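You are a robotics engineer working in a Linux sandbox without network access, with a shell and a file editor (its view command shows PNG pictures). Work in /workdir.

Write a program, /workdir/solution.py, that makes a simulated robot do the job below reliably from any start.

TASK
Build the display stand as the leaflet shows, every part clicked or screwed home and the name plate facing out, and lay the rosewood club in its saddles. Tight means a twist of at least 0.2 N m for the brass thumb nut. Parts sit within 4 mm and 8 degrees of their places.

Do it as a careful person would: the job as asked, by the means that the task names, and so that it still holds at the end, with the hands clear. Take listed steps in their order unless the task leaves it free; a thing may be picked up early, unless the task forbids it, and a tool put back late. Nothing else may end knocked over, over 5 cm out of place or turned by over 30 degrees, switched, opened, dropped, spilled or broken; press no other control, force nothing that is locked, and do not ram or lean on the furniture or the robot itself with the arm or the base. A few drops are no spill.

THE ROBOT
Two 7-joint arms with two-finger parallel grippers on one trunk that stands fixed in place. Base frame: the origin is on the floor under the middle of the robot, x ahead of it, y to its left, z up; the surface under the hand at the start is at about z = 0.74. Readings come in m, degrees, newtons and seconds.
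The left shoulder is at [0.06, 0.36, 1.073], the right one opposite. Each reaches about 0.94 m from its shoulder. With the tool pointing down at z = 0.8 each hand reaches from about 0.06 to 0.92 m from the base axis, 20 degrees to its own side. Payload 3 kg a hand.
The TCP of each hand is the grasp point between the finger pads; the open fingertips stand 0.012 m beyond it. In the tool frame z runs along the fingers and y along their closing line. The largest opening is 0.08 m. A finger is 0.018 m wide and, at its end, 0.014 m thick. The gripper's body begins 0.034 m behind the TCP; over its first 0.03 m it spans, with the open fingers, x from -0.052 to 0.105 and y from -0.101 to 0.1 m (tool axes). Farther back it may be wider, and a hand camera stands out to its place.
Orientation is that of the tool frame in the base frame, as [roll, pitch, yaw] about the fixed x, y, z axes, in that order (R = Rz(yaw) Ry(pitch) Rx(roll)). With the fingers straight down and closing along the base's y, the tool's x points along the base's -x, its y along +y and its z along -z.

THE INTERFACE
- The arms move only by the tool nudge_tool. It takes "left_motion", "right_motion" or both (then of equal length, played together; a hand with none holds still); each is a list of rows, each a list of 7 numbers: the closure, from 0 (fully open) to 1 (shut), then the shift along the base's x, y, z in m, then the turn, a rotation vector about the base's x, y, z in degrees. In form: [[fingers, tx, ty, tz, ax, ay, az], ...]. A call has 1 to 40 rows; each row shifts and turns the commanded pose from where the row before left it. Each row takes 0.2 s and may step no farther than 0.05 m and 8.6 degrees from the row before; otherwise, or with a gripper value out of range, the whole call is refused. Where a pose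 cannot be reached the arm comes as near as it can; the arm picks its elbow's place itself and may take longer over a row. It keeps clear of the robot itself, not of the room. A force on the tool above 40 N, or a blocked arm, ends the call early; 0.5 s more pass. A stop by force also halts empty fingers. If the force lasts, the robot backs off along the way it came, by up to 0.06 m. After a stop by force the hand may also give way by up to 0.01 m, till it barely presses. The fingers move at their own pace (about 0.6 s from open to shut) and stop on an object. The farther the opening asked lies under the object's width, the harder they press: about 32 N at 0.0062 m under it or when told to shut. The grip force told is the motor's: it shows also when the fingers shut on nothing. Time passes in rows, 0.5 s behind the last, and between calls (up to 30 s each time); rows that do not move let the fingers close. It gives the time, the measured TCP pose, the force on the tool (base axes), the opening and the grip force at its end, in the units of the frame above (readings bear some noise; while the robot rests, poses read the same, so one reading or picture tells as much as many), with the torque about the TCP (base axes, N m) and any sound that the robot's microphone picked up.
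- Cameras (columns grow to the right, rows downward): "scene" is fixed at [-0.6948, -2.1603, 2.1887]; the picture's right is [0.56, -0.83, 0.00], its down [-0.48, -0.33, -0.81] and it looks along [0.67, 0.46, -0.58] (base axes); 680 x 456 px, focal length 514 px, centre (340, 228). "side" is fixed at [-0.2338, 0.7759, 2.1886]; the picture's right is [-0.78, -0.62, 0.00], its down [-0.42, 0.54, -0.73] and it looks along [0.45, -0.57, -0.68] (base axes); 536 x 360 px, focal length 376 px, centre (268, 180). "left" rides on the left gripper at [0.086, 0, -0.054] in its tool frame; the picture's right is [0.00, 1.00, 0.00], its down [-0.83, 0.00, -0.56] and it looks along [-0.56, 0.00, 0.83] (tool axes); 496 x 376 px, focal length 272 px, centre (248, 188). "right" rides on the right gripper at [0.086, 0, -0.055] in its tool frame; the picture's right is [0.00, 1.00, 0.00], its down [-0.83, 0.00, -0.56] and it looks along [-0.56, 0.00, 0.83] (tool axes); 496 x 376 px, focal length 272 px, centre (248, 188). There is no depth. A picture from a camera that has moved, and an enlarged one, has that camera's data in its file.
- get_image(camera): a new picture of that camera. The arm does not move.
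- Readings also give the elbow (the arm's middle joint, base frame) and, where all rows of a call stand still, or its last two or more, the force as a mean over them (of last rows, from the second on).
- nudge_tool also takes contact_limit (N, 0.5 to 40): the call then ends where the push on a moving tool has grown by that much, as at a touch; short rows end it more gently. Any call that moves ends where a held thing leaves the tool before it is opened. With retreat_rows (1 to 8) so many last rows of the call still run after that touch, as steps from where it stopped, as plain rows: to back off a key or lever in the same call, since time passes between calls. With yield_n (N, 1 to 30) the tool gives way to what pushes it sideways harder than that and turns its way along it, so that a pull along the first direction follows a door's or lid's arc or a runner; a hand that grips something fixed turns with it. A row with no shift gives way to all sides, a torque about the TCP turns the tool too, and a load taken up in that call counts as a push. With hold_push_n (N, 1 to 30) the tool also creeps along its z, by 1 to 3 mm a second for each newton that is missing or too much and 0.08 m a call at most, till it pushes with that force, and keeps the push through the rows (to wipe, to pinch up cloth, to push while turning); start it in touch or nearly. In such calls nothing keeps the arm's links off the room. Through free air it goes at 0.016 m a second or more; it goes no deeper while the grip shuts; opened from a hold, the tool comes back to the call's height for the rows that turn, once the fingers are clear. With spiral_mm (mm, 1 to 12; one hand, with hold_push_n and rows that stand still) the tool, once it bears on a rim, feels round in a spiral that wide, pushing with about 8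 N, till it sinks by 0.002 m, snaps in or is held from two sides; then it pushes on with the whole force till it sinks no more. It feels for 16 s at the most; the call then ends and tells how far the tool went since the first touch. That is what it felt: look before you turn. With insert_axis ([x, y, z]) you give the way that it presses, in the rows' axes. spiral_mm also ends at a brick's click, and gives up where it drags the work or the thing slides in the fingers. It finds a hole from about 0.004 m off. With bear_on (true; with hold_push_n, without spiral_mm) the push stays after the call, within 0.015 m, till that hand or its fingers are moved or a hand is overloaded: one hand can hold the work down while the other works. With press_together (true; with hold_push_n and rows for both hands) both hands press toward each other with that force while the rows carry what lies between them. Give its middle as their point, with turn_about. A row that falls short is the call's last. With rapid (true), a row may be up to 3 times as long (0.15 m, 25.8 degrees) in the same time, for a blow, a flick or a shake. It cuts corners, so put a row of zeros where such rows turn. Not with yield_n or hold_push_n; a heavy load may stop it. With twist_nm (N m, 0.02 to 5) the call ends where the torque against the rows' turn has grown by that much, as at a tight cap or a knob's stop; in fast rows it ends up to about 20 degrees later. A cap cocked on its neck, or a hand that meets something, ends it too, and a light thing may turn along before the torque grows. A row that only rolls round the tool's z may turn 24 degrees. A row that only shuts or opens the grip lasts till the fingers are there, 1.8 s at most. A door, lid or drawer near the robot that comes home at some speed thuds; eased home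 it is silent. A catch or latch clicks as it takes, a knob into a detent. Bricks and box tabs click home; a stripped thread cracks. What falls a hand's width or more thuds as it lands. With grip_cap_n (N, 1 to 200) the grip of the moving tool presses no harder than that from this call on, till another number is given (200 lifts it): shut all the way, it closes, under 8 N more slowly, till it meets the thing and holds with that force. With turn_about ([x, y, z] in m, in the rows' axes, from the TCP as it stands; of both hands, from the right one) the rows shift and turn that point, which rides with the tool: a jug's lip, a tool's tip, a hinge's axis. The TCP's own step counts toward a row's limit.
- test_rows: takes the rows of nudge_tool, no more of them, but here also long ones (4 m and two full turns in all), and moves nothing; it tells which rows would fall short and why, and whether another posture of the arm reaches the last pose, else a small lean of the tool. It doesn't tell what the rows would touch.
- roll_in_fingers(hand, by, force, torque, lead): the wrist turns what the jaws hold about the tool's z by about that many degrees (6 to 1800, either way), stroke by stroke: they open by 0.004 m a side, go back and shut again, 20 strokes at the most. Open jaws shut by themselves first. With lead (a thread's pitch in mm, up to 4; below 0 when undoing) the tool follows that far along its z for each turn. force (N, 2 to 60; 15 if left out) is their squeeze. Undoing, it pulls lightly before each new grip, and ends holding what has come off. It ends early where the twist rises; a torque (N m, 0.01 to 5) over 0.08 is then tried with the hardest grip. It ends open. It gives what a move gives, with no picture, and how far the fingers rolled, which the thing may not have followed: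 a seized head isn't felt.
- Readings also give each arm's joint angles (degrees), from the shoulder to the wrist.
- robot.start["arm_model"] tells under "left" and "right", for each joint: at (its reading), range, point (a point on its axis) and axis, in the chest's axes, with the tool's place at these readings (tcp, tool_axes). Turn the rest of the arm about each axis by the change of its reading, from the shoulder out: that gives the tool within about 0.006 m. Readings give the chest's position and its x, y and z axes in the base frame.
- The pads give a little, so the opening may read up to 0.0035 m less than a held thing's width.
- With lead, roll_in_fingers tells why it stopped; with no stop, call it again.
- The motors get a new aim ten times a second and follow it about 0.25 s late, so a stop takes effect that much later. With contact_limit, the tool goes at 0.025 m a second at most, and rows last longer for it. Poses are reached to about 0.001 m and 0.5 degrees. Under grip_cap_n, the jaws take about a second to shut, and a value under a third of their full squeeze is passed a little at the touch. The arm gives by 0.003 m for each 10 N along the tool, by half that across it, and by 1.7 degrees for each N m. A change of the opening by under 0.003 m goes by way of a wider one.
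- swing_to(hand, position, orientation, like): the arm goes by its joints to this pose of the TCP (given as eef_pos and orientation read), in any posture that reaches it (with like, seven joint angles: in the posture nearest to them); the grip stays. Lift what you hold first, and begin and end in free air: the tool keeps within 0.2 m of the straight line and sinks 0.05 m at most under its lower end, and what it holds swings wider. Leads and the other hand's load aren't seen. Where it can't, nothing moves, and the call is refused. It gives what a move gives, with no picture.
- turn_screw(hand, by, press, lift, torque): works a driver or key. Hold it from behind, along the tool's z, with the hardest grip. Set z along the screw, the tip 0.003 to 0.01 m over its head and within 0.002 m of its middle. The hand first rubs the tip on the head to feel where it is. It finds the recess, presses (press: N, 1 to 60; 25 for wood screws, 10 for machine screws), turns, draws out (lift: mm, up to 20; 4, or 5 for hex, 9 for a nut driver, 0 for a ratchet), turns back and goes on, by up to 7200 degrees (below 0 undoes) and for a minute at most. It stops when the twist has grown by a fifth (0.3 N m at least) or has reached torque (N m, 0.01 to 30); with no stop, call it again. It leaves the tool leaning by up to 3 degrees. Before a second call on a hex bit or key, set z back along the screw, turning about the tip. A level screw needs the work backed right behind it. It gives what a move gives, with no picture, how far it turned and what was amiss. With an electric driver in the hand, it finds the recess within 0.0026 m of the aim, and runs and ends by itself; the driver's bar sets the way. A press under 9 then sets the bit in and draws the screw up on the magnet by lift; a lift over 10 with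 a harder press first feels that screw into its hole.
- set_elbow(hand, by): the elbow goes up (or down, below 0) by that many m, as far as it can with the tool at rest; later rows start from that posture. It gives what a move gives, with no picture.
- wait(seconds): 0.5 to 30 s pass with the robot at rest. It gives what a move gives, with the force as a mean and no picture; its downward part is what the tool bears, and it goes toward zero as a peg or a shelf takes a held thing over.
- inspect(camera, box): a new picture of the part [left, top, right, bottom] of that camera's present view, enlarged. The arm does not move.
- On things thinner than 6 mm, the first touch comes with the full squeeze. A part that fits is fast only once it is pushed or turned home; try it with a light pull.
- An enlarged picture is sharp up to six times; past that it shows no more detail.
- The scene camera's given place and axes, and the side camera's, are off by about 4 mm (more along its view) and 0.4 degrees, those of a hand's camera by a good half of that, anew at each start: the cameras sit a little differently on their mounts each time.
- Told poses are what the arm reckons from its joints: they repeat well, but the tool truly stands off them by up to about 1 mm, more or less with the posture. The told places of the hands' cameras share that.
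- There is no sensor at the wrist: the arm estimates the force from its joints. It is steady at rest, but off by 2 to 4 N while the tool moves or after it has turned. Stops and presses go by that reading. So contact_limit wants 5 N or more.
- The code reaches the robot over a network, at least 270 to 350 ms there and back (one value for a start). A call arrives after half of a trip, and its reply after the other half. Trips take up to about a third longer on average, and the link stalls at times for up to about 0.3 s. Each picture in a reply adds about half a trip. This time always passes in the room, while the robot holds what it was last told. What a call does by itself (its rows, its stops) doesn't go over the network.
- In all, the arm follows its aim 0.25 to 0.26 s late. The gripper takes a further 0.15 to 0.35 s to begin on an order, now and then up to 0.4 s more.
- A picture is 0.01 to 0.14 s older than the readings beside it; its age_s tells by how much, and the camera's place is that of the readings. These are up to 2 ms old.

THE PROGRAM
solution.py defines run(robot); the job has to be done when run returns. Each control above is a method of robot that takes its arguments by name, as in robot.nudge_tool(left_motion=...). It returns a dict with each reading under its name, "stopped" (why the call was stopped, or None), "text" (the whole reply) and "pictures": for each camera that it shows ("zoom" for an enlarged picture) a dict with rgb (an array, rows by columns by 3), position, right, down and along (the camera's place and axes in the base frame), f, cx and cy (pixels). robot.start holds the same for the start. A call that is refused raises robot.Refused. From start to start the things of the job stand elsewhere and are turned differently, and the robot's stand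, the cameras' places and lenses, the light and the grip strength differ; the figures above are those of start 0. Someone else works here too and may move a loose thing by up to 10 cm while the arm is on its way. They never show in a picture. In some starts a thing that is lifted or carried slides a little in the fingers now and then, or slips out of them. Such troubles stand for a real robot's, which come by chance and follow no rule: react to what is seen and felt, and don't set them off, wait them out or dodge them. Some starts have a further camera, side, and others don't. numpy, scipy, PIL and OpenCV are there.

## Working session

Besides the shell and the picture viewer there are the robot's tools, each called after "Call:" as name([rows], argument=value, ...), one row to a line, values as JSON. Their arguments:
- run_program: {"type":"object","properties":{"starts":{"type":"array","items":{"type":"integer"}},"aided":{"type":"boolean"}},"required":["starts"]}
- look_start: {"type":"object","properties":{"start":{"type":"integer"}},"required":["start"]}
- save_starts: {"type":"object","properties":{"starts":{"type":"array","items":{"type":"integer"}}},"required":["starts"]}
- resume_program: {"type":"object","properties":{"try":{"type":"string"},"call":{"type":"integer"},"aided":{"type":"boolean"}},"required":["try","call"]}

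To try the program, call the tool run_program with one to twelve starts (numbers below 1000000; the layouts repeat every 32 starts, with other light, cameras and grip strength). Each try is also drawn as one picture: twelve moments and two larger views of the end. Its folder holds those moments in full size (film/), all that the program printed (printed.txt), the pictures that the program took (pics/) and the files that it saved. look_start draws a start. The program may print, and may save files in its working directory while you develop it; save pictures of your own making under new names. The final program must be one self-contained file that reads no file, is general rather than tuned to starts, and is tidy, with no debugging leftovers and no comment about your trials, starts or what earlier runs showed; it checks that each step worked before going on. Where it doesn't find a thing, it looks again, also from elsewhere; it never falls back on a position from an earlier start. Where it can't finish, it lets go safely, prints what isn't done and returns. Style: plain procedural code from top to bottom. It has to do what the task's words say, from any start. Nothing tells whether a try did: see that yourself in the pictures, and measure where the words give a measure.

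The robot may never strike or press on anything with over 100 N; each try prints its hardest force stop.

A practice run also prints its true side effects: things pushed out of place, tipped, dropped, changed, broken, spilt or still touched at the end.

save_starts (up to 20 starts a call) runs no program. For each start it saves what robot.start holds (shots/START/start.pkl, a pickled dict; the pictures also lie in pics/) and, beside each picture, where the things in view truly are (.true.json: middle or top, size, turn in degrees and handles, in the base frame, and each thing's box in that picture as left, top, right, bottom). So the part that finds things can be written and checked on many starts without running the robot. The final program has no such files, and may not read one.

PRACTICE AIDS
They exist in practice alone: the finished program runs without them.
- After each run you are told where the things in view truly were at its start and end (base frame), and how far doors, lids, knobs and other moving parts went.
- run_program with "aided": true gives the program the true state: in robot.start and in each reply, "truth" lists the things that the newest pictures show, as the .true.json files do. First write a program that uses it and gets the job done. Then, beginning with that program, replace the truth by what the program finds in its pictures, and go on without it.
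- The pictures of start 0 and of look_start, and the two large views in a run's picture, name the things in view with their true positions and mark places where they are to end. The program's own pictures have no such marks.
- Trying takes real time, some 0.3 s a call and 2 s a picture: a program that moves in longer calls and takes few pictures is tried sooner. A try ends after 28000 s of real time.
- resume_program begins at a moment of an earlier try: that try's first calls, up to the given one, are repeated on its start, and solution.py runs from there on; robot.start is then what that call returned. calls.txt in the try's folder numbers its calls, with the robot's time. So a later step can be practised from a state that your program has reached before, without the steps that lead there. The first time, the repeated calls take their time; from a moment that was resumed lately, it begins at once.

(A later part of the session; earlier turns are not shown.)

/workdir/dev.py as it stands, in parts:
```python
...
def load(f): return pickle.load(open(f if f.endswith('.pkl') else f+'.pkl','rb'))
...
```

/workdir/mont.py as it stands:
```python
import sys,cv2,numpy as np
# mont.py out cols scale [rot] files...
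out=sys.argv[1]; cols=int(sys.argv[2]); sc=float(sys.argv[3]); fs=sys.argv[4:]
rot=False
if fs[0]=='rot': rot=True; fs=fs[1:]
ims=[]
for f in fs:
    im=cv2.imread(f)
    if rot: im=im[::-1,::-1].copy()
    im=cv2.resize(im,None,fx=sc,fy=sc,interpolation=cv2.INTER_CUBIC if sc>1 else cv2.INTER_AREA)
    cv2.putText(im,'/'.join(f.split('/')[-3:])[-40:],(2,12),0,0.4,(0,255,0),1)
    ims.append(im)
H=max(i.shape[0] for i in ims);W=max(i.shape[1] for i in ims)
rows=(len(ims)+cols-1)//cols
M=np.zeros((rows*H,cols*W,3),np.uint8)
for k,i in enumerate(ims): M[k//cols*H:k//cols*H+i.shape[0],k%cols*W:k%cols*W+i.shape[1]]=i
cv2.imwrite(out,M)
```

View /workdir/m.png

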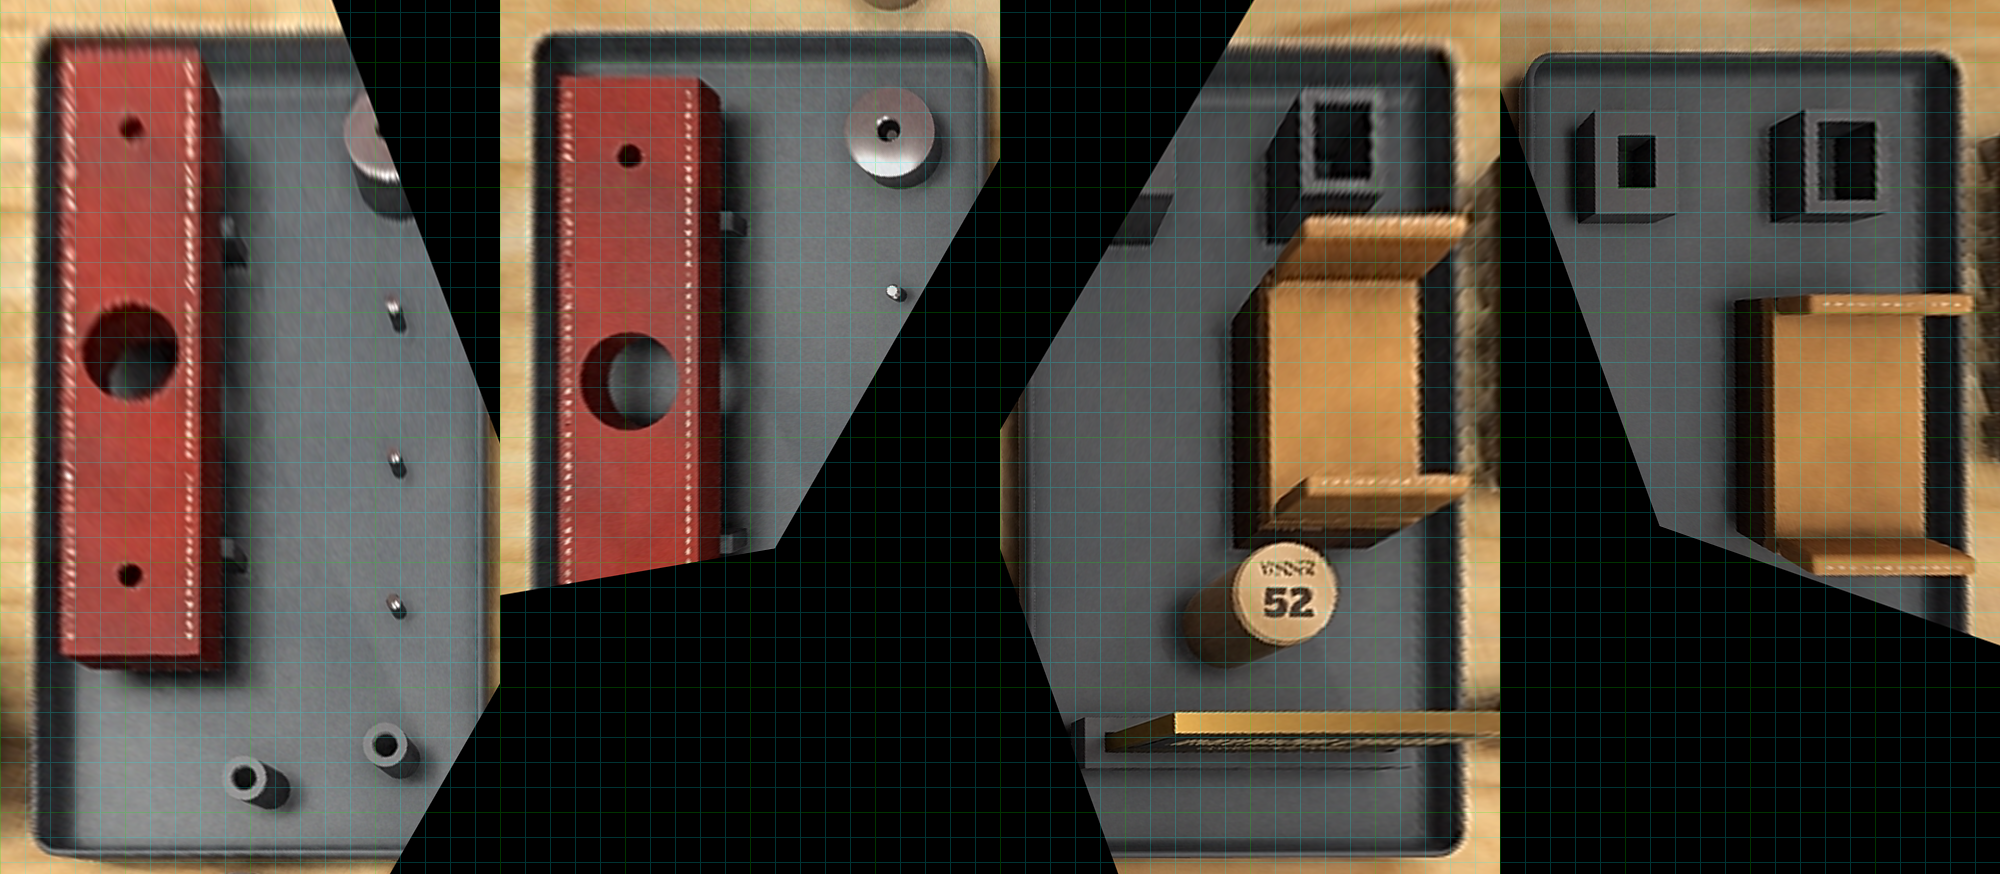

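```bash
mkdir -p /workdir/src && cd /workdir/src && cat > a_frames.py <<'EOF'
"""Builds the display stand in the order of its leaflet and lays the club in its saddles.

Both hand cameras survey the table. Each part is then looked at closely, picked up (and passed to the other
hand by way of the table if one arm can't reach both of its places), sighted over its seat, pushed or screwed
home, and checked. Lengths are in m and angles in degrees, but the parts' shapes are given in mm.
"""
import itertools

import cv2
import numpy as np
from scipy.interpolate import CubicSpline
from scipy.spatial.transform import Rotation

MM = 0.001
UP = np.array([0.0, 0.0, 1.0])
HANDS = ('left', 'right')
SIDE = {'left': 1, 'right': -1}

cell = {}  # the robot, its last readings and all that is known about the table


# ---------------------------------------------------------------- frames

def frame(position=(0, 0, 0), rotation=np.eye(3)):
    pose = np.eye(4)
    pose[:3, :3], pose[:3, 3] = rotation, position
    return pose


def turn(axes, degrees):
    return Rotation.from_euler(axes, degrees, degrees=True).as_matrix()


def inverse(pose):
    return np.linalg.inv(pose)


def carry_points(pose, points):
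    return np.asarray(points) @ pose[:3, :3].T + pose[:3, 3]


def shifted(pose, offset):
    return frame(pose[:3, 3] + offset, pose[:3, :3])


def unit(vectors):
    return vectors / (np.linalg.norm(vectors, axis=-1, keepdims=True) + 1e-12)


def heading(vector):
    return np.degrees(np.arctan2(vector[1], vector[0]))


def wrap(degrees, period=360):
    return (degrees + period / 2) % period - period / 2


def lean(pose):
    return np.degrees(np.arccos(np.clip(pose[2, 2], -1, 1)))


def apart(pose, other):
    return np.linalg.norm(pose[:3, 3] - other[:3, 3])


def turn_between(pose, other):
    return Rotation.from_matrix(other[:3, :3] @ pose[:3, :3].T).as_rotvec(degrees=True)
EOF
cat > b_shapes.py <<'EOF'
# ---------------------------------------------------------------- shapes
# An edge point is a row of: place, tangent, the normals of its two faces, radius of its rounding.
# A solid is a row of: centre, half sizes, radius of its upright corners, radius added all round.

def line(start, end, face_a, face_b, rounding=0.0, spacing=1.5):
    start, end = np.array(start, float), np.array(end, float)
    length = np.linalg.norm(end - start)
    count = int(np.clip(length / spacing, 3, 14 + length / 12))
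    share = 0.5 + (np.arange(count) - (count - 1) / 2) / count * (1 - min(0.25, 1.5 / length))
    rest = np.r_[unit(end - start), face_a, face_b, rounding * MM]
    return np.c_[(start + share[:, None] * (end - start)) * MM, np.tile(rest, (count, 1))]


def rim(x, y, z, width, depth, up=1, side=1, rounding=0.0):
    """A level rectangle between a face that looks up or down and walls that look outward (side 1) or hide (0)."""
    corners = [(x + a * (width / 2 - rounding), y + b * (depth / 2 - rounding), z - up * rounding)
               for a, b in ((-1, -1), (1, -1), (1, 1), (-1, 1))]
    walls = [(0, -side, 0), (side, 0, 0), (0, side, 0), (-side, 0, 0)]
    return np.vstack([line(corners[i], corners[(i + 1) % 4], (0, 0, up), walls[i], rounding) for i in range(4)])


def posts(x, y, low, high, width, depth, rounding=0.0):
    """The four upright edges of a block; with a rounding of half its width, the outline of a cylinder."""
    spots = [(a, b, x + a * (width / 2 - rounding), y + b * (depth / 2 - rounding)) for a in (-1, 1) for b in (-1, 1)]
    return np.vstack([line((u, v, low), (u, v, high), (a, 0, 0), (0, b, 0), rounding) for a, b, u, v in spots])


def ring(x, y, z, radius, up=1, side=1):
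    angles = np.linspace(0, 2 * np.pi, int(16 + 2.4 * radius), endpoint=False)
    cos, sin, nil = np.cos(angles), np.sin(angles), np.zeros_like(angles)
    places = np.c_[x + radius * cos, y + radius * sin, z + nil] * MM
    return np.c_[places, -sin, cos, nil, nil, nil, up + nil, side * cos, side * sin, nil, nil]


def tube(places, tangents, radii):
    """The outline of a round body, from points on its spine."""
    level = unit(np.cross(tangents, UP))
    upper = np.cross(level, tangents)
    return np.vstack([np.c_[places * MM, tangents, a * level, b * upper, radii * MM] for a in (-1, 1) for b in (-1, 1)])


def ball(x, y, z, radius):
    angles = np.linspace(0, np.pi, 24, endpoint=False)
    return tube(np.tile([x, y, z], (24, 1)), np.c_[np.cos(angles), np.sin(angles), 0 * angles], np.full(24, radius))


def block(x, y, low, high, width, depth, corner=0.0):
    return np.array([x, y, (low + high) / 2, width / 2, depth / 2, (high - low) / 2, corner, 0]) * MM


def drum(x, y, low, high, radius):
    return block(x, y, low, high, 2 * radius, 2 * radius, radius)


def bead(x, y, z, radius):
    return np.array([x, y, z, 0, 0, 0, 0, radius]) * MM


def distance_to(solids, points):
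    """The signed distance from each point to the nearest of the solids."""
    x, y, z = (np.abs(points[..., None, i] - solids[:, i]) - solids[:, 3 + i] for i in range(3))
    x, y = x + solids[:, 6], y + solids[:, 6]
    across = np.hypot(np.maximum(x, 0), np.maximum(y, 0)) + np.minimum(np.maximum(x, y), 0) - solids[:, 6]
    outside = np.hypot(np.maximum(across, 0), np.maximum(z, 0))
    return (outside + np.minimum(np.maximum(across, z), 0) - solids[:, 7]).min(-1)


def shape(edges, solids, **facts):
    return dict(edges=np.vstack(edges), solids=np.array(solids), **facts)


def plinth_shape():
    edges = [rim(0, 0, 0, 458, 128), rim(0, 0, -24, 470, 140, -1), rim(0, -44, 0, 111.2, 7.2, 1, 0),
             rim(-175, 12, 0, 12.8, 18.8, 1, 0), rim(175, 12, 0, 20.8, 28.8, 1, 0)]
    solids = [block(0, 0, -24, 0, 458, 128), block(0, 0, -24, -12, 470, 140)]
    for side in (-1, 1):
        edges += [ring(110 * side, -42, 0, 4.4, 1, 0), ring(85 * side, 12, 24.2, 2.95), posts(85 * side, 12, 1, 16, 8, 8, 4)]
        solids += [drum(85 * side, 12, 0, 24, 3.7)]
    return shape(edges, solids, period=360)


def tray_shape(width, depth, fittings):
    walls = [block(a * (width - 3) / 2, 0, 0, 12, 3, depth) for a in (-1, 1)]
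    walls += [block(0, a * (depth - 3) / 2, 0, 12, width, 3) for a in (-1, 1)]
    return shape([rim(0, 0, 12, width, depth), rim(0, 0, 0, width, depth, -1)],
                 [block(0, 0, 0, 4, width, depth)] + walls + fittings, period=360)


def pillar_shape(width, depth, tenon_width, tenon_depth):
    edges = [rim(0, 0, 74, tenon_width - 2.4, tenon_depth - 2.4), rim(0, 0, 73, tenon_width, tenon_depth),
             posts(0, 0, 67, 73, tenon_width, tenon_depth), rim(0, 0, 66.5, tenon_width, tenon_depth, 1, 0),
             rim(0, 0, 66.5, width, depth, 1, 1, 2), posts(0, 0, 14, 64, width, depth, 2),
             rim(0, 0, 11.5, width, depth, -1, 1, 2), posts(0, 0, 1, 11.5, tenon_width, tenon_depth)]
    solids = [block(0, 0, 12, 66, width - 0.6, depth - 0.6, 2), block(0, 0, 0, 73, tenon_width, tenon_depth)]
    return shape(edges, solids, period=180, height=74, widths={0: depth, 90: width}, grip=55, floor=12)


def saddle_shape(width, depth):
    edges = [rim(0, 0, 10, width, depth, 0), posts(0, 0, 0, 10, width, depth), rim(0, 0, 0, width, depth, -1),
             rim(0, 0, 14, width, depth, 1, 1, 1)]
    solids = [block(0, 0, 0, 13.5, width - 0.6, depth - 0.6)]
    for y in (3.5 - depth / 2, depth / 2 - 3.5):
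        edges += [rim(0, y, 25, width, 7, 1, 1, 2), posts(0, y, 15, 23, width, 7, 2)]
        solids += [block(0, y, 13, 24.4, width - 0.6, 6.4)]
    widths = {0: depth, 90: width} if depth < 70 else {90: width}
    return shape(edges, solids, period=180, height=25, widths=widths, grip=13, floor=0)


def club_shape():
    knots = np.array([[-238, 9, 13, 11.7], [-200, 9.2, 13.2, 10.7], [-150, 9.6, 13.4, 10.9], [-75, 11, 13.9, 11.6],
                      [0, 14.1, 14.5, 12.5], [60, 17.6, 15.2, 13.8], [110, 21.6, 16, 15.5], [150, 23, 18.1, 18.8],
                      [185, 23.1, 21.2, 22], [210, 20.3, 25.7, 22.5]])
    spline, stations = CubicSpline(knots[:, 0], knots), np.linspace(-238, 205, 45)
    spine = spline(stations)
    edges = [tube(spine[:, :3], unit(spline(stations, 1)[:, :3]), spine[:, 3]), ball(217.5, -12.6, 34.3, 33.1)]
    solids = [bead(*point) for point in spine] + [bead(217.5, -12.6, 34.3, 33.1)]
    return shape(edges, solids, period=360, height=68, widths={0: 30, 180: 30}, grip=16, floor=0, handle=(95, 20.4))


SHAPES = {
    'plinth': plinth_shape(),
    'brass tray': tray_shape(180, 330, [drum(55, y, 0, 12, 2.5) for y in (120, 57, -5, -62)]
                             + [drum(0, -135, 0, 15, 9), drum(55, -123, 0, 15, 9)]
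                             + [block(-42, y, 0, 11, 70, 8) for y in (-40, 88)]),
    'pillar tray': tray_shape(170, 320, [block(x, 115, 0, 16, 31, 40) for x in (-41, 41)] + [block(0, -115, 0, 16, 130, 20)]),
    'panel': shape([rim(0, 0, 8, 230, 52), rim(0, 0, 0, 230, 52, -1), ring(0, 0, 8, 18.5, 1, 0),
                    ring(-85, 0, 8, 4.4, 1, 0), ring(85, 0, 8, 4.4, 1, 0)], [block(0, 0, 0, 8, 230, 52)],
                   period=180, height=8, widths={0: 52}, grip=12.7, floor=0),
    'washer': shape([ring(0, 0, 8, 18), ring(0, 0, 9, 5, 1, 0), ring(0, 0, 0, 18, -1), posts(0, 0, 0, 8, 36, 36, 18)],
                    [drum(0, 0, 0, 8, 18)], period=0, height=9, widths={0: 36}, grip=12.7, floor=0),
    'nut': shape([ring(0, 0, 13, 13.5), ring(0, 0, 0, 13.5, -1), posts(0, 0, 0, 13, 27, 27, 13.5)],
                 [drum(0, 0, 0, 13, 13.3), drum(0, 0, 13, 16, 6)], period=0, height=17, widths={0: 27}, grip=14, floor=0),
    'token': shape([ring(0, 0, 22, 17), ring(0, 0, 21, 18), ring(0, 0, 1, 18, -1), posts(0, 0, 1, 21, 36, 36, 18)],
                   [drum(0, 0, 0, 21, 18)], period=0, height=22, widths={0: 36}, grip=21.5, floor=8),
    'plate': shape([rim(0, 0, 40, 110, 6), posts(0, 0, 12, 40, 110, 6)], [block(0, 0, 0, 40, 110, 6)],
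                   period=360, height=40, widths={0: 6, 180: 6}, grip=34, floor=12),
    'concho': shape([ring(0, 0, 17.5, 14), ring(0, 0, 8, 14, -1), posts(0, 0, 8, 17.5, 28, 28, 14), ring(0, 0, 25, 4.65)],
                    [drum(0, 0, 0, 8, 4), drum(0, 0, 8, 17.5, 14), drum(0, 0, 17, 20.5, 10), drum(0, 0, 17, 25, 4.6)],
                    period=0, height=27, widths={0: 28}, grip=20.7, floor=8),
    'slim pillar': pillar_shape(24, 30, 12, 18),
    'stout pillar': pillar_shape(32, 40, 20, 28),
    'small saddle': saddle_shape(30, 58),
    'large saddle': saddle_shape(56, 96),
    'club': club_shape(),
}

# The leaflet's steps: the part, where its foot ends up (mm from the middle of the plinth's top, x to the right
# and y to the back), and how far above that it first meets its stud, hole or tenon.
STEPS = [
    ('panel', (0, 12, 0), 24.5),
    ('washer', (85, 12, 8), 16.5), ('washer', (-85, 12, 8), 16.5),
    ('nut', (85, 12, 17), 7.5), ('nut', (-85, 12, 17), 7.5),
    ('token', (0, 12, 0), 8),
    ('plate', (0, -44, -10), 10),
    ('concho', (110, -42, -8), 8), ('concho', (-110, -42, -8), 8),
    ('slim pillar', (-175, 12, -11.5), 11.5), ('stout pillar', (175, 12, -11.5), 11.5),
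    ('small saddle', (-175, 12, 55), 7.5), ('large saddle', (175, 12, 55), 7.5),
    ('club', (-23.5, 8.5, 68), 11),
]
EOF
cat > c_arms.py <<'EOF'
# ---------------------------------------------------------------- the arms

FINGERS_DOWN = np.diag([-1.0, 1.0, -1.0])
WIDEST = 0.08


def tool_pose(position, yaw, pitch=0.0, roll=0.0):
    """Fingers down; at yaw 0 the camera is on the robot's side, and a pitch tips the fingers away from it."""
    return frame(position, turn('ZYX', [yaw, -pitch, roll]) @ FINGERS_DOWN)


def tool_angles(hand, pose):
    """Yaw, pitch and roll, with the yaw counted within the turn that this hand's wrist can make."""
    yaw, pitch, roll = Rotation.from_matrix(pose[:3, :3] @ FINGERS_DOWN).as_euler('ZYX', degrees=True)
    middle = middle_yaw(hand, pose[:3, 3])
    return np.array([middle + wrap(yaw - middle), -pitch, roll])


def middle_yaw(hand, position):
    return heading(position - cell['shoulder'][hand]) - 45 * SIDE[hand]


def reading(hand, name):
    return np.array(cell['reading'][f'{hand}_{name}'])


def tool(hand):
    return frame(reading(hand, 'eef_pos'), turn('xyz', reading(hand, 'orientation')))


def command(name, **arguments):
    """Calls a control and keeps track of the poses that the arms are told to hold."""
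    cell['reading'] = reply = getattr(cell['robot'], name)(**arguments)
    trace(name, arguments, reply)  # DEV
    for hand in HANDS:
        aim, reached = cell['aim'][hand], tool(hand)
        if apart(aim, reached) > 0.002 or np.linalg.norm(turn_between(aim, reached)) > 1.5:
            cell['aim'][hand] = reached
    return reply


def rows_through(hand, goals, pace):
    rows, last = [], cell['aim'][hand]
    for goal in goals:
        start = np.r_[last[:3, 3], tool_angles(hand, last)]
        change = np.r_[goal[:3, 3], tool_angles(hand, goal)] - start
        count = int(max(np.linalg.norm(change[:3]) / pace, np.abs(change[3:]).sum() / 8)) + 1
        for step in range(1, count + 1):
            between = start + change * step / count
            pose = tool_pose(between[:3], *between[3:])
            rows.append([cell['closure'][hand], *(pose[:3, 3] - last[:3, 3]), *turn_between(last, pose)])
            last = pose
    return np.array(rows).reshape(-1, 7).tolist()


def still_rows(hand, count):
    return [[cell['closure'][hand], 0, 0, 0, 0, 0, 0]] * count


def move(hand, *goals, pace=0.04, settle=0, **options):
    """Takes the tool through the goals in straight lines; tells whether it came to the last of them."""
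    rows = rows_through(hand, goals, pace) + still_rows(hand, settle)
    cell['aim'][hand] = goals[-1]
    for first in range(0, len(rows), 40):
        if first + 40 < len(rows):
            cell['reading'] = reply = cell['robot'].nudge_tool(**{f'{hand}_motion': rows[first:first + 40]}, **options)
        else:
            reply = command('nudge_tool', **{f'{hand}_motion': rows[first:]}, **options)
        if reply['stopped']:
            cell['aim'][hand] = tool(hand)
            return False
    return apart(tool(hand), goals[-1]) < 0.004


def set_gap(hand, gap, **options):
    cell['closure'][hand] = float(np.clip(1 - gap / WIDEST, 0, 1))
    command('nudge_tool', **{f'{hand}_motion': still_rows(hand, 1)}, **options)
    return float(reading(hand, 'finger_gap'))


def reach_margin(hand, pose):
    """How far, in m, the wrist is from the nearer bound of the shell that it can move in."""
    along, shoulder = pose[:3, 2], cell['shoulder'][hand]
    flange = pose[:3, 3] - 0.207 * along
    inward = shoulder - flange
    span = np.linalg.norm(flange + 0.088 * unit(inward - along * (inward @ along)) - shoulder)
    return min(0.712 - span, span - 0.228)


def wrist_margin(hand, pose):
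    return 160 - abs(tool_angles(hand, pose)[0] - middle_yaw(hand, pose[:3, 3]))


def begin(robot):
    start = robot.start
    cell.update(robot=robot, reading=start, things=[], closure={hand: 0.0 for hand in HANDS})
    cell['aim'] = {hand: tool(hand) for hand in HANDS}
    cell['shoulder'] = {hand: np.array(start['chest position']) + (0.06, 0.36 * SIDE[hand], 0) for hand in HANDS}
EOF
cat > dev_tools.py <<'EOF'
import pickle, time
np.set_printoptions(suppress=True, linewidth=200, precision=4)
NAMES = {'walnut plinth': 'plinth', 'red leather panel': 'panel', 'wooden token': 'token', 'silver washer': 'washer', 'name plate': 'plate', 'rosewood club': 'club', 'brass thumb nut': 'nut', 'silver concho': 'concho'}
VERBOSE = [1]
def trace(name, arguments, reply):
    cell['calls'] = cell.get('calls', 0) + 1
    opts = {k: v for k, v in arguments.items() if 'motion' not in k}
    h = arguments.get('hand') or ('left' if 'left_motion' in arguments else 'right')
    extra = [l for l in reply['text'].split('\n') if not l.startswith(('left_', 'right_', 'chest', 'time_s', 'truth')) and l.strip()]
    if VERBOSE[0] > 1 or (VERBOSE[0] and (opts or extra or reply['stopped'])):
        print('   ', round(reply['time_s'], 1), name[:5], h[0], opts, (reading(h, 'eef_pos') * 1e3).round(1), 'F', reading(h, 'ft_force'), 'gap', round(reply[h + '_finger_gap'] * 1e3, 1), reply[h + '_grasp_force'], '|', ' '.join(extra)[:330])
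def truth_things(T):
    out = []
    for t in T:
        kind = NAMES.get(t['name'], t['name'])
        z = t['foot_top_z'][0]
        if kind == 'plinth': z += 0.024
        if kind == 'club': z = t['centre'][2] - 0.034
        out.append(dict(kind=kind, pose=frame([*t['centre'][:2], z], turn('z', t['yaw'])), tilt=t['tilt']))
    return out
EOF
cat > ../build.py <<'EOF'
import sys,glob,re
# build.py final | build.py dev [extra files...]
mode=sys.argv[1]
files=sorted(glob.glob('/workdir/src/[a-z]_*.py'))
parts=[open(f).read().rstrip('\n') for f in files]
if mode!='final': parts+= [open('/workdir/src/dev_tools.py').read()]+[open(f).read() for f in sys.argv[2:]]
text='\n\n\n'.join(parts)+'\n'
if mode=='final': text=''.join(l for l in text.splitlines(True) if not l.rstrip().endswith('# DEV'))
open('/workdir/solution.py' if mode!='lib' else '/workdir/sol.py','w').write(text)
EOF
cd /workdir && python - <<'EOF'
import json,pickle
for s in (2,14,31,23):
    st=pickle.load(open(f'shots/{s}/start.pkl','rb'))
    print(s,[(t['name'][-6:],t['centre'],t['yaw']) for t in json.load(open(f'shots/{s}/pics/000_scene.true.json'))['things']])
print(st.keys()); print(st['text'][:300])
EOF
```

```text
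2 [('plinth', [0.593, 0.138, 0.764], -91.0), (' panel', [0.583, -0.18, 0.755], 0.0), (' token', [0.503, 0.673, 0.751], -104.0), ('washer', [0.73, -0.01, 0.744], 103.0), (' plate', [0.429, 0.494, 0.764], -90.0), ('washer', [0.583, -0.365, 0.744], -114.0), ('d club', [0.458, 0.14, 0.774], -90.0), ('pillar', [0.769, 0.397, 0.777], 102.0), ('mb nut', [0.754, -0.147, 0.748], -46.0), ('mb nut', [0.378, -0.241, 0.748], -47.0), ('pillar', [0.659, 0.459, 0.782], -90.0), ('saddle', [0.753, 0.598, 0.752], 113.0), ('concho', [0.465, -0.372, 0.753], 58.0), ('saddle', [0.559, 0.462, 0.756], -90.0), ('s tray', [0.558, -0.222, 0.747], -90.0), ('r tray', [0.544, 0.494, 0.748], -90.0)]
14 [('plinth', [0.604, 0.031, 0.764], -91.0), (' panel', [0.583, -0.28, 0.755], 0.0), (' token', [0.375, 0.439, 0.751], 134.0), ('washer', [0.371, -0.279, 0.744], -80.0), (' plate', [0.443, 0.402, 0.764], -90.0), ('washer', [0.714, -0.451, 0.744], 14.0), ('d club', [0.438, 0.038, 0.774], -90.0), ('pillar', [0.499, 0.523, 0.777], -66.0), ('mb nut', [0.53, -0.483, 0.748], 169.0), ('mb nut', [0.757, -0.236, 0.748], 173.0), ('pillar', [0.621, 0.575, 0.777], -134.0), ('saddle', [0.728, 0.208, 0.752], 107.0), ('concho', [0.622, -0.39, 0.757], 158.0), ('saddle', [0.573, 0.37, 0.756], -90.0), ('s tray', [0.558, -0.322, 0.747], -90.0), ('eaflet', [0.878, 0.04, 0.873], -90.0)]
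31 [('plinth', [0.52, -0.048, 0.764], -90.0), (' panel', [0.483, -0.38, 0.755], 0.0), (' token', [0.393, 0.302, 0.755], -90.0), ('washer', [0.664, -0.468, 0.744], 24.0), (' plate', [0.343, 0.302, 0.764], -90.0), ('washer', [0.583, -0.474, 0.748], -90.0), ('d club', [0.351, -0.059, 0.774], -89.0), ('pillar', [0.434, 0.437, 0.777], -104.0), ('mb nut', [0.566, -0.574, 0.748], -78.0), ('mb nut', [0.644, -0.563, 0.748], 179.0), ('concho', [0.272, -0.421, 0.753], -144.0), ('pillar', [0.634, 0.072, 0.777], 83.0), ('saddle', [0.536, 0.471, 0.752], 145.0), ('concho', [0.427, -0.541, 0.753], -86.0), ('saddle', [0.473, 0.27, 0.756], -90.0), ('s tray', [0.458, -0.422, 0.747], -90.0)]
23 [('plinth', [0.668, -0.01, 0.764], -90.0), (' panel', [0.633, -0.33, 0.755], 0.0), (' token', [0.422, 0.197, 0.751], -43.0), ('washer', [0.511, -0.524, 0.744], 53.0), (' plate', [0.493, 0.352, 0.764], -90.0), ('washer', [0.785, -0.258, 0.744], -12.0), ('d club', [0.508, -0.01, 0.774], -90.0), ('pillar', [0.533, 0.369, 0.781], 125.0), ('mb nut', [0.425, -0.153, 0.748], 127.0), ('mb nut', [0.475, -0.305, 0.752], 156.0), ('concho', [0.426, -0.244, 0.753], -52.0), ('pillar', [0.786, 0.184, 0.777], -13.0), ('saddle', [0.774, 0.47, 0.752], 91.0), ('concho', [0.726, -0.489, 0.753], -166.0), ('saddle', [0.623, 0.32, 0.756], -90.0), ('s tray', [0.608, -0.372, 0.747], -90.0)]
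dict_keys(['stopped', 'text', 'time_s', 'left_eef_pos', 'left_orientation', 'left_ft_force', 'left_wrist_torque', 'left_finger_gap', 'left_grasp_force', 'left_joint angles', 'left_elbow', 'right_eef_pos', 'right_orientation', 'right_ft_force', 'right_wrist_torque', 'right_finger_gap', 'right_grasp_force', 'right_joint angles', 'right_elbow', 'chest position', 'chest axes', 'pictures', 'arm_model'])
time_s: 0.0
left_eef_pos: [0.5279, 0.1898, 1.0368]
left_orientation: [-180.0, 0.0, 179.9]
left_ft_force: [0.0, 0.0, 0.0]
left_wrist_torque: [0.0, 0.0, 0.0]
left_finger_gap: 0.08
left_grasp_force: 0.0
left_joint angles: [15.3, -6.3, 4.6, 131.2, 0.6, 55.1, 19.5]
left_elbow: [0.104, 0.341, 1.3958]
righ
```

```bash
cd /workdir && cat > t_mech.py <<'EOF'
def shot(h,name,box=None):
    r=cell['robot'].get_image(camera=h) if box is None else cell['robot'].inspect(camera=h,box=box)
    pic=list(r['pictures'].values())[0]
    pic['tool']=tool(h); pic['gap']=float(reading(h,'finger_gap')); pic['truth']=r.get('truth'); pic['hand']=h
    cv2.imwrite(name+'.png',pic['rgb'][:,:,::-1]); pickle.dump(pic,open(name+'.pkl','wb'))
    return r
def at(p,z): q=p.copy(); q[2,3]=z; return q
def run(robot):
    begin(robot)
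    things=truth_things(robot.start['truth'])
    plinth=[t for t in things if t['kind']=='plinth'][0]['pose']
    park={h:tool_pose((0.35,0.45*SIDE[h],1.05),0) for h in HANDS}
    for h in HANDS: move(h,park[h])
    last='right'
    for k,(kind,foot,depth) in enumerate(STEPS[:7]):
        print('STEP',k,kind)
        m=SHAPES[kind]
        t=[t for t in things if t['kind']==kind and not t.get('used')][0]; t['used']=True
        h='left' if t['pose'][1,3]>0.05 else 'right'
        if h!=last: move(last,at(tool(last),1.0),park[last]); last=h
        seat=plinth@frame(np.array(foot)*MM)
        key=list(m['widths'])[0]; w=m['widths'][key]*MM
        G=tool_pose((0,0,m['grip']*MM),key)
        src=t['pose']
        if m['period']==0: src=frame(src[:3,3],turn('z',0)); seat=frame(seat[:3,3],turn('z',0))
        if kind=='panel': seat=seat@frame(rotation=turn('z',180))
        g=src@G; s=seat@G
        cell['closure'][h]=1-min(0.08,w+0.014)/0.08
        move(h,at(g,0.88),shifted(g,UP*0.03),settle=3); shot(h,f'{k}_pre')
        move(h,g,pace=0.01,contact_limit=8)
        set_gap(h,0); print('gap',reading(h,'finger_gap'))
        move(h,at(g,0.87),at(s,0.87),shifted(s,UP*(depth*MM+0.006)),settle=3)
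        shot(h,f'{k}_hover'); shot(h,f'{k}_hoverz',[148,225,348,376])
        print('seat z',s[2,3])
        move(h,shifted(s,UP*(depth*MM+0.001)))
        command('nudge_tool',**{h+'_motion':still_rows(h,3)},hold_push_n=15 if kind!='nut' else 6,spiral_mm=3)
        print('left to go',(tool(h)[:3,3]-s[:3,3])*1e3)
        shot(h,f'{k}_in')
        if kind=='nut':
            for i in range(2):
                command('roll_in_fingers',hand=h,by=1800,force=20,torque=0.3,lead=1.25)
                print('left to go',(tool(h)[:3,3]-s[:3,3])*1e3)
        set_gap(h,w+0.012)
        move(h,shifted(tool(h),UP*0.03),settle=3)
        r=shot(h,f'{k}_after'); print([(t['name'],t['centre'],t['yaw'],t['tilt'],t['foot_top_z']) for t in r['truth'] if NAMES.get(t['name'],t['name']) in(kind,'plinth')])
        move(h,at(tool(h),0.88))
EOF
python build.py dev t_mech.py && python -c "import solution"
```

```text
(no output)
```

Call:
run_program(starts=[31], aided=true)

```text
start 31: the program ran to its end; ended at 363 s after 106 calls; force stops 2, the hardest at 40 N; side effects: none; picture: runs/009_start31/film.png
truly, at the start (base frame, m): walnut plinth middle [0.52, -0.048, 0.764], turned -90.0 degrees; red leather panel middle [0.483, -0.38, 0.755], turned 0.0 degrees; wooden token middle [0.393, 0.302, 0.755], turned -90.0 degrees; silver washer middle [0.664, -0.468, 0.744], turned 24.0 degrees; name plate middle [0.343, 0.302, 0.764], turned -90.0 degrees; silver washer middle [0.583, -0.474, 0.748], turned -90.0 degrees; rosewood club middle [0.351, -0.059, 0.774], turned -89.0 degrees; slim pillar middle [0.434, 0.437, 0.777], turned -104.0 degrees; brass thumb nut middle [0.566, -0.574, 0.748], turned -78.0 degrees; brass thumb nut middle [0.644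, -0.563, 0.748], turned 179.0 degrees; silver concho middle [0.272, -0.421, 0.753], turned -144.0 degrees; stout pillar middle [0.634, 0.072, 0.777], turned 83.0 degrees; small saddle middle [0.536, 0.471, 0.752], turned 145.0 degrees; silver concho middle [0.427, -0.541, 0.753], turned -86.0 degrees; large saddle middle [0.473, 0.27, 0.756], turned -90.0 degrees; brass tray middle [0.458, -0.422, 0.747], turned -90.0 degrees
truly, at the end (base frame, m): walnut plinth middle [0.519, -0.049, 0.764], turned -90.0 degrees; red leather panel middle [0.532, -0.049, 0.768], turned 90.0 degrees; wooden token middle [0.532, -0.048, 0.775], turned -90.0 degrees; silver washer middle [0.531, -0.133, 0.776], turned 23.0 degrees; name plate middle [0.475, -0.049, 0.772], turned -90.0 degrees; silver washer middle [0.583, -0.474, 0.748], turned -90.0 degrees; rosewood club middle [0.351, -0.059, 0.774], turned -89.0 degrees; slim pillar middle [0.434, 0.437, 0.777], turned -104.0 degrees; brass thumb nut middle [0.531, -0.134, 0.789], turned 173.0 degrees; silver concho middle [0.272, -0.421, 0.753], turned -144.0 degrees; stout pillar middle [0.634, 0.072, 0.777], turned 83.0 degrees; small saddle middle [0.536, 0.471, 0.752], turned 145.0 degrees; silver concho middle [0.427, -0.541, 0.753], turned -86.0 degrees; large saddle middle [0.473, 0.27, 0.756], turned -90.0 degrees; leaflet middle [0.773, -0.077, 0.873], turned -89.0 degrees; brass tray middle [0.458, -0.422, 0.747], turned -90.0 degrees
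's z of: [290.0, 0.0] stops so far: 2, the hardest at 40 N
STEP 6 plate
    334.4 nudge l {} [368.5 254.1 878. ] F [-0.2 -0.5  3.5] gap 19.6 0.1 | left hand out of reach, approached as far as the arm can: row 11 (row 11: the arm would meet the robot's body; short by 0.021 m and 5.0 degrees) left joints allow a turn about the tool's z of: [0.0, -170.0] stops so far: 2, the hardest at 40 N
    341.1 nudge l {'contact_limit': 8} [343.6 301.8 778.6] F [-0.4  2.  -0.3] gap 19.6 0.0 | left joints allow a turn about the tool's z of: [80.0, -250.0] stops so far: 2, the hardest at 40 N
    342.7 nudge l {} [343.2 302.  778.5] F [-1.7  1.2  0.5] gap 5.3 44.1 | left joints allow a turn about the tool's z of: [80.0, -250.0] stops so far: 2, the hardest at 40 N
gap 0.0053
    346.6 nudge l {} [397.4 160.4 870.5] F [-0.8  2.3 -1.2] gap 5.6 43.6 | left hand out of reach, approached as far as the arm can: row 8 (row 8: the arm would meet the other arm; short by 0.036 m and 0.0 degrees) left joints allow a turn about the tool's z of: [140.0, 0.0] stops so far: 2, the hardest at 40 N
seat z 0.788
    351.0 nudge l {} [475.7 -46.8 798.6] F [-2.   2.3  1.2] gap 5.6 44.3 | left joints allow a turn about the tool's z of: [200.0, -60.0] stops so far: 2, the hardest at 40 N
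    356.9 nudge l {'hold_push_n': 15, 'spiral_mm': 3} [475.2 -49.3 786.7] F [-0.1  0.6 -0.1] gap 5.3 43.7 | left joints allow a turn about the tool's z of: [200.0, -70.0] the left tool went since the first touch: [-0.0003, -0.0017, -0.0116] stops so far: 2, the hardest at 40 N stopped in row 3 (left hand): it sank and bears again, or is held from two sides; the commanded pose is now the measured one
left to go [-0.8 -1.3 -1.3]
    358.8 nudge l {} [475.2 -49.4 786.7] F [-0.3  0.5 -0.8] gap 18.5 0.1 | left joints allow a turn about the tool's z of: [200.0, -70.0] stops so far: 2, the hardest at 40 N
    360.5 nudge l {} [475.7 -49.3 816.1] F [-0.4  1.6 -1.7] gap 18.5 0.1 | left joints allow a turn about the tool's z of: [200.0, -20.0] stops so far: 2, the hardest at 40 N
[('walnut plinth', [0.519, -0.049, 0.764], -90.0, 0, [0.74, 0.788]), ('name plate', [0.475, -0.049, 0.772], -90.0, 0, [0.752, 0.792])]
    362.8 nudge l {} [475.7 -49.9 847.9] F [ 0.6  1.3 -1.6] gap 18.5 0.1 | left hand out of reach, approached as far as the arm can: row 2 (row 2: the arm would meet the other arm; short by 0.032 m and 0.0 degrees) left joints allow a turn about the tool's z of: [200.0, 0.0] stops so far: 2, the hardest at 40 N
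```

```bash
cd /workdir && sed -E 's/(left|right) joints allow a turn about the tool.s z of:/roll/; s/stops so far[^N]*N//' runs/009_start31/printed.txt | cut -c1-380 | head -70
```

```text
    2.9 nudge l {} [ 349.4  450.  1049.2] F [-0.2 -1.7  0.5] gap 80.1 0.0 | roll [250.0, -190.0]
    4.7 nudge r {} [ 349.2 -450.5 1049.8] F [ 0.2 -0.7  0.3] gap 80.1 0.1 | roll [190.0, -250.0]
STEP 0 panel
    8.0 nudge r {} [ 483.1 -379.8  793.4] F [-1.3 -0.2 -1.4] gap 66.1 0.0 | roll [170.0, -250.0]
    10.8 nudge r {'contact_limit': 8} [ 483.4 -379.8  765.1] F [0.7 0.3 1.9] gap 66.1 0.1 | roll [170.0, -250.0] stopped in row 4 (right hand): the force on the tool changed by as much as was asked; the commanded pose now lies on the row's line, as far along as the tool got
    12.8 nudge r {} [ 483.4 -379.8  765.2] F [0.6 0.1 1.8] gap 51.0 43.7 | roll [170.0, -250.0]
gap 0.051
    17.6 nudge r {} [532.2 -47.8 807.1] F [0.6 1.1 2.4] gap 51.0 44.0 | roll [210.0, -190.0]
seat z 0.7767000000000001
    19.7 nudge r {} [532.3 -47.6 801.7] F [0.8 1.4 3. ] gap 51.0 43.5 | roll [210.0, -190.0]
    37.0 nudge r {'hold_push_n': 15, 'spiral_mm': 3} [529.9 -52.4 778.1] F [0.8 1.4 3. ] gap 51.0 44.1 | roll [220.0, -190.0] the right tool went since the first touch: [-0.0026, -0.0051, 0.0]  stopped in row 3 (right hand): the force on the tool passed its limit at 40 N (the readings are from after the stop); the commanded pose is now the measured one
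left to go [-2.1 -4.4  1.4]
    39.0 nudge r {} [529.9 -52.4 778.1] F [1.5 1.6 2. ] gap 64.1 0.0 | roll [220.0, -190.0] 
    40.7 nudge r {} [529.8 -53.  808. ] F [1.9 1.4 2.5] gap 64.1 0.0 | roll [220.0, -190.0] 
[('walnut plinth', [0.518, -0.053, 0.764], -90.0, 0, [0.74, 0.788]), ('red leather panel', [0.53, -0.053, 0.768], 90.0, 0, [0.764, 0.772])]
    42.6 nudge r {} [530.3 -53.2 879.5] F [0.9 1.3 0.9] gap 64.1 0.0 | roll [180.0, -190.0] 
STEP 1 washer
    47.1 nudge r {} [ 664.4 -467.9  782.7] F [ 0.5 -0.4  1.8] gap 50.1 0.0 | roll [160.0, -230.0] 
    49.6 nudge r {'contact_limit': 8} [ 664.2 -468.   752.6] F [0.5 0.  0.1] gap 50.1 0.1 | roll [160.0, -230.0] 
    51.7 nudge r {} [ 664.2 -468.   752.6] F [ 0.5  0.  -0.2] gap 34.7 44.0 | roll [160.0, -230.0] 
gap 0.0347
    56.1 nudge r {} [ 532.6 -133.3  807.3] F [ 0.4 -0.5  0. ] gap 34.7 43.7 | roll [130.0, -280.0] 
seat z 0.7847000000000001
    58.1 nudge r {} [ 532.8 -133.   802.1] F [ 0.  -1.3  0.3] gap 34.7 44.0 | roll [130.0, -280.0] 
    66.6 nudge r {'hold_push_n': 15, 'spiral_mm': 3} [ 530.5 -137.1  784.3] F [0.4 0.4 1.4] gap 34.7 43.3 | roll [130.0, -280.0] the right tool went since the first touch: [-0.0023, -0.004, -0.0167]  stopped in row 3 (right hand): it sank and bears again, or is held from two sides; the commanded pose is now the measured one
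left to go [-1.5 -4.1 -0.4]
    68.9 nudge r {} [ 530.5 -137.1  784.3] F [0.4 0.5 0.5] gap 47.6 0.1 | roll [130.0, -280.0] 
    70.7 nudge r {} [ 530.5 -137.1  813.8] F [-0.1 -0.3  0. ] gap 47.6 0.1 | roll [130.0, -280.0] 
[('walnut plinth', [0.518, -0.053, 0.764], -90.0, 0, [0.74, 0.788]), ('silver washer', [0.53, -0.137, 0.776], 23.0, 0, [0.772, 0.781]), ('silver washer', [0.583, -0.474, 0.748], -90.0, 0, [0.744, 0.753])]
    72.5 nudge r {} [ 530.5 -136.9  879.6] F [-0.3  0.5 -1.7] gap 47.6 0.1 | roll [100.0, -270.0] 
STEP 2 washer
    76.4 nudge r {} [ 582.8 -474.2  786.6] F [ 1.6 -0.9 -0.6] gap 49.6 0.0 | roll [170.0, -240.0] 
    78.9 nudge r {'contact_limit': 8} [ 583.4 -474.2  765.3] F [-2.4 -0.1  0.8] gap 49.8 0.1 | roll [170.0, -240.0]  stopped in row 4 (right hand): the force on the tool changed by as much as was asked; the commanded pose now lies on the row's line, as far along as the tool got
    80.4 nudge r {} [ 582.6 -474.   765.3] F [-2.4  0.2  0.6] gap 0.0 34.2 | roll [170.0, -240.0] 
gap 0.0
    85.4 nudge r {} [532.3  37.5 807.2] F [-0.5  2.3  0.2] gap 0.0 34.6 | roll [110.0, -280.0] 
seat z 0.7847000000000001
    87.4 nudge r {} [532.2  37.7 801.6] F [-0.6  1.8  0.9] gap 0.0 33.8 | roll [110.0, -280.0] 
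    102.3 nudge r {'hold_push_n': 15, 'spiral_mm': 3} [528.1  39.  800.5] F [-0.6 -1.1  0.1] gap 0.0 0.0 | roll [110.0, -290.0] the right tool went since the first touch: [-0.0041, 0.0014, 0.0]  stopped in row 3 (right hand): the force on the tool passed its limit at 40 N (the readings are from after the stop); the commanded pose is now the measured one
left to go [-3.9  2.  15.8]
    105.0 nudge r {} [528.6  38.4 800.7] F [-0.1  0.2  0.3] gap 48.4 0.0 | roll [110.0, -290.0] 
    106.6 nudge r {} [528.9  37.6 830.5] F [-0.3  1.4  0.5] gap 48.4 0.0 | roll [110.0, -290.0] 
[('walnut plinth', [0.518, -0.053, 0.764], -90.0, 0, [0.74, 0.788]), ('silver washer', [0.53, -0.137, 0.776], 23.0, 0, [0.772, 0.781]), ('silver washer', [0.583, -0.474, 0.748], -90.0, 0, [0.744, 0.753])]
    108.3 nudge r {} [529.1  36.3 879.9] F [-0.8  1.  -0.8] gap 48.4 0.1 | roll [110.0, -290.0] 
STEP 3 nut
    113.6 nudge r {} [ 565.7 -574.2  783.8] F [-2.7  1.2 -0.8] gap 41.4 0.0 | roll [180.0, -230.0] 
    116.1 nudge r {'contact_limit': 8} [ 565.8 -574.6  754. ] F [ 1.4 -0.5  1.5] gap 41.4 0.1 | roll [180.0, -230.0] 
    117.6 nudge r {} [ 565.9 -574.6  753.6] F [ 1.3 -0.7  1.8] gap 25.8 43.7 | roll [180.0, -230.0] 
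gap 0.0258
    122.4 nudge r {} [ 532.5 -133.4  808.5] F [ 1.4 -0.3  1.1] gap 25.8 44.3 | roll [130.0, -280.0] 
seat z 0.795
    124.5 nudge r {} [ 532.6 -132.9  804.4] F [ 0.7 -0.3  4.2] gap 25.8 43.4 | roll [130.0, -280.0] 
    135.6 nudge r {'hold_push_n': 6, 'spiral_mm': 3} [ 532.4 -133.7  803. ] F [ 3.  -0.6  3. ] gap 25.8 44.0 | roll [130.0, -280.0] the right tool went since the first touch: [-0.0002, -0.0007, -0.0012]  stopped in row 3 (right hand): it sank and bears again, or is held from two sides; the commanded pose is now the measured one
left to go [ 0.4 -0.7  8. ]
    200.7 roll_ r {'hand': 'right', 'by': 1800, 'force': 20, 'torque': 0.3, 'lead': 1.25} [ 532.  -133.5  801. ] F [ 1.1 -3.6  0.7] gap 40.9 0.0 |  fingers rolled: 1010.0 strokes: 7
left to go [ 0.  -0.5  6. ]
    264.7 roll_ r {'hand': 'right', 'by': 1800, 'force': 20, 'torque': 0.3, 'lead': 1.25} [ 531.3 -134.4  799.4] F [ 1.5 -4.  -0.4] gap 40.9 0.1 |  fingers rolled: 900.0 strokes: 6
left to go [-0.7 -1.4  4.4]
    266.4 nudge r {} [ 531.4 -134.4  799.4] F [ 1.4 -4.1 -0.4] gap 39.2 0.0 | roll [20.0, -360.0] 
    268.0 nudge r {} [ 530.  -135.5  827.7] F [ 0.5 -2.  -1. ] gap 39.2 0.0 | roll [20.0, -360.0] 
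[('walnut plinth', [0.519, -0.049, 0.764], -90.0, 0, [0.74, 0.788]), ('brass thumb nut', [0.531, -0.134, 0.789], 173.0, 0, [0.781, 0.798])]
    269.8 nudge r {} [ 530.4 -135.5  879.8] F [ 0.2 -2.8 -0.9] gap 39.2 0.0 | roll [20.0, -350.0] 
STEP 4 nut
    272.5 nudge r {} [ 547.2 -197.8  879.9] F [ 0.2 -1.2  0.3] gap 41.2 0.0 | right hand out of reach, approached as far as the arm can: row 5 (row 5: joint 7 at its end (1 is at the shoulder); short by 0.006 m and 3.0 degrees) roll [0.0, -320.0] 
    274.8 nudge r {'contact_limit': 8} [ 547.3 -199.6  879.4] F [ 1.8 -0.8 -0.5] gap 41.2 0.1 | right hand out of reach, approached as far as the arm can: row 1 (row 1: joint 2, 7 at its end (1 is at the shoulder); short by 0.008 m and 5.0 degrees) roll [0.0, -320.0] 
    276.4 nudge r {} [ 546.9 -199.4  879.7] F [ 1.4 -0.8 -0.5] gap 0.0 23.3 | roll [0.0, -320.0] 
gap 0.0
    278.4 nudge r {} [ 546.  -195.5  879.6] F [ 1.2 -1.4 -0.9] gap 0.0 23.5 | right hand out of reach, approached as far as the arm can: row 1 (row 1: joint 7 at its end (1 is at the shoulder); short by 0.034 m and 0.0 degrees) roll [0.0, -320.0] 
seat z 0.795
    280.5 nudge r {} [ 546.  -195.6  879.6] F [ 1.  -1.3 -1.2] gap 0.0 23.5 | right hand out of reach, approached as far as the arm can: row 1 (row 1: joint 7 at its end (1 is at the shoulder); short by 0.009 m and 8.0 degrees) roll [0.0, -320.0] 
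```

```bash
cd /workdir; cd runs/009_start31; grep -il "click\|sound" * 2>/dev/null; sed -n 10,14p calls.txt | cut -c1-200; cd ../..; R=runs/009_start31; python mont.py m.png 4 1 $R/{0,1,3,5,6}_{pre,hover,hoverz,after}.png
```

```text
10 19.7 s nudge_tool
11 37.0 s nudge_tool
12 37.4 s get_image
13 39.0 s nudge_tool
14 40.7 s nudge_tool
```

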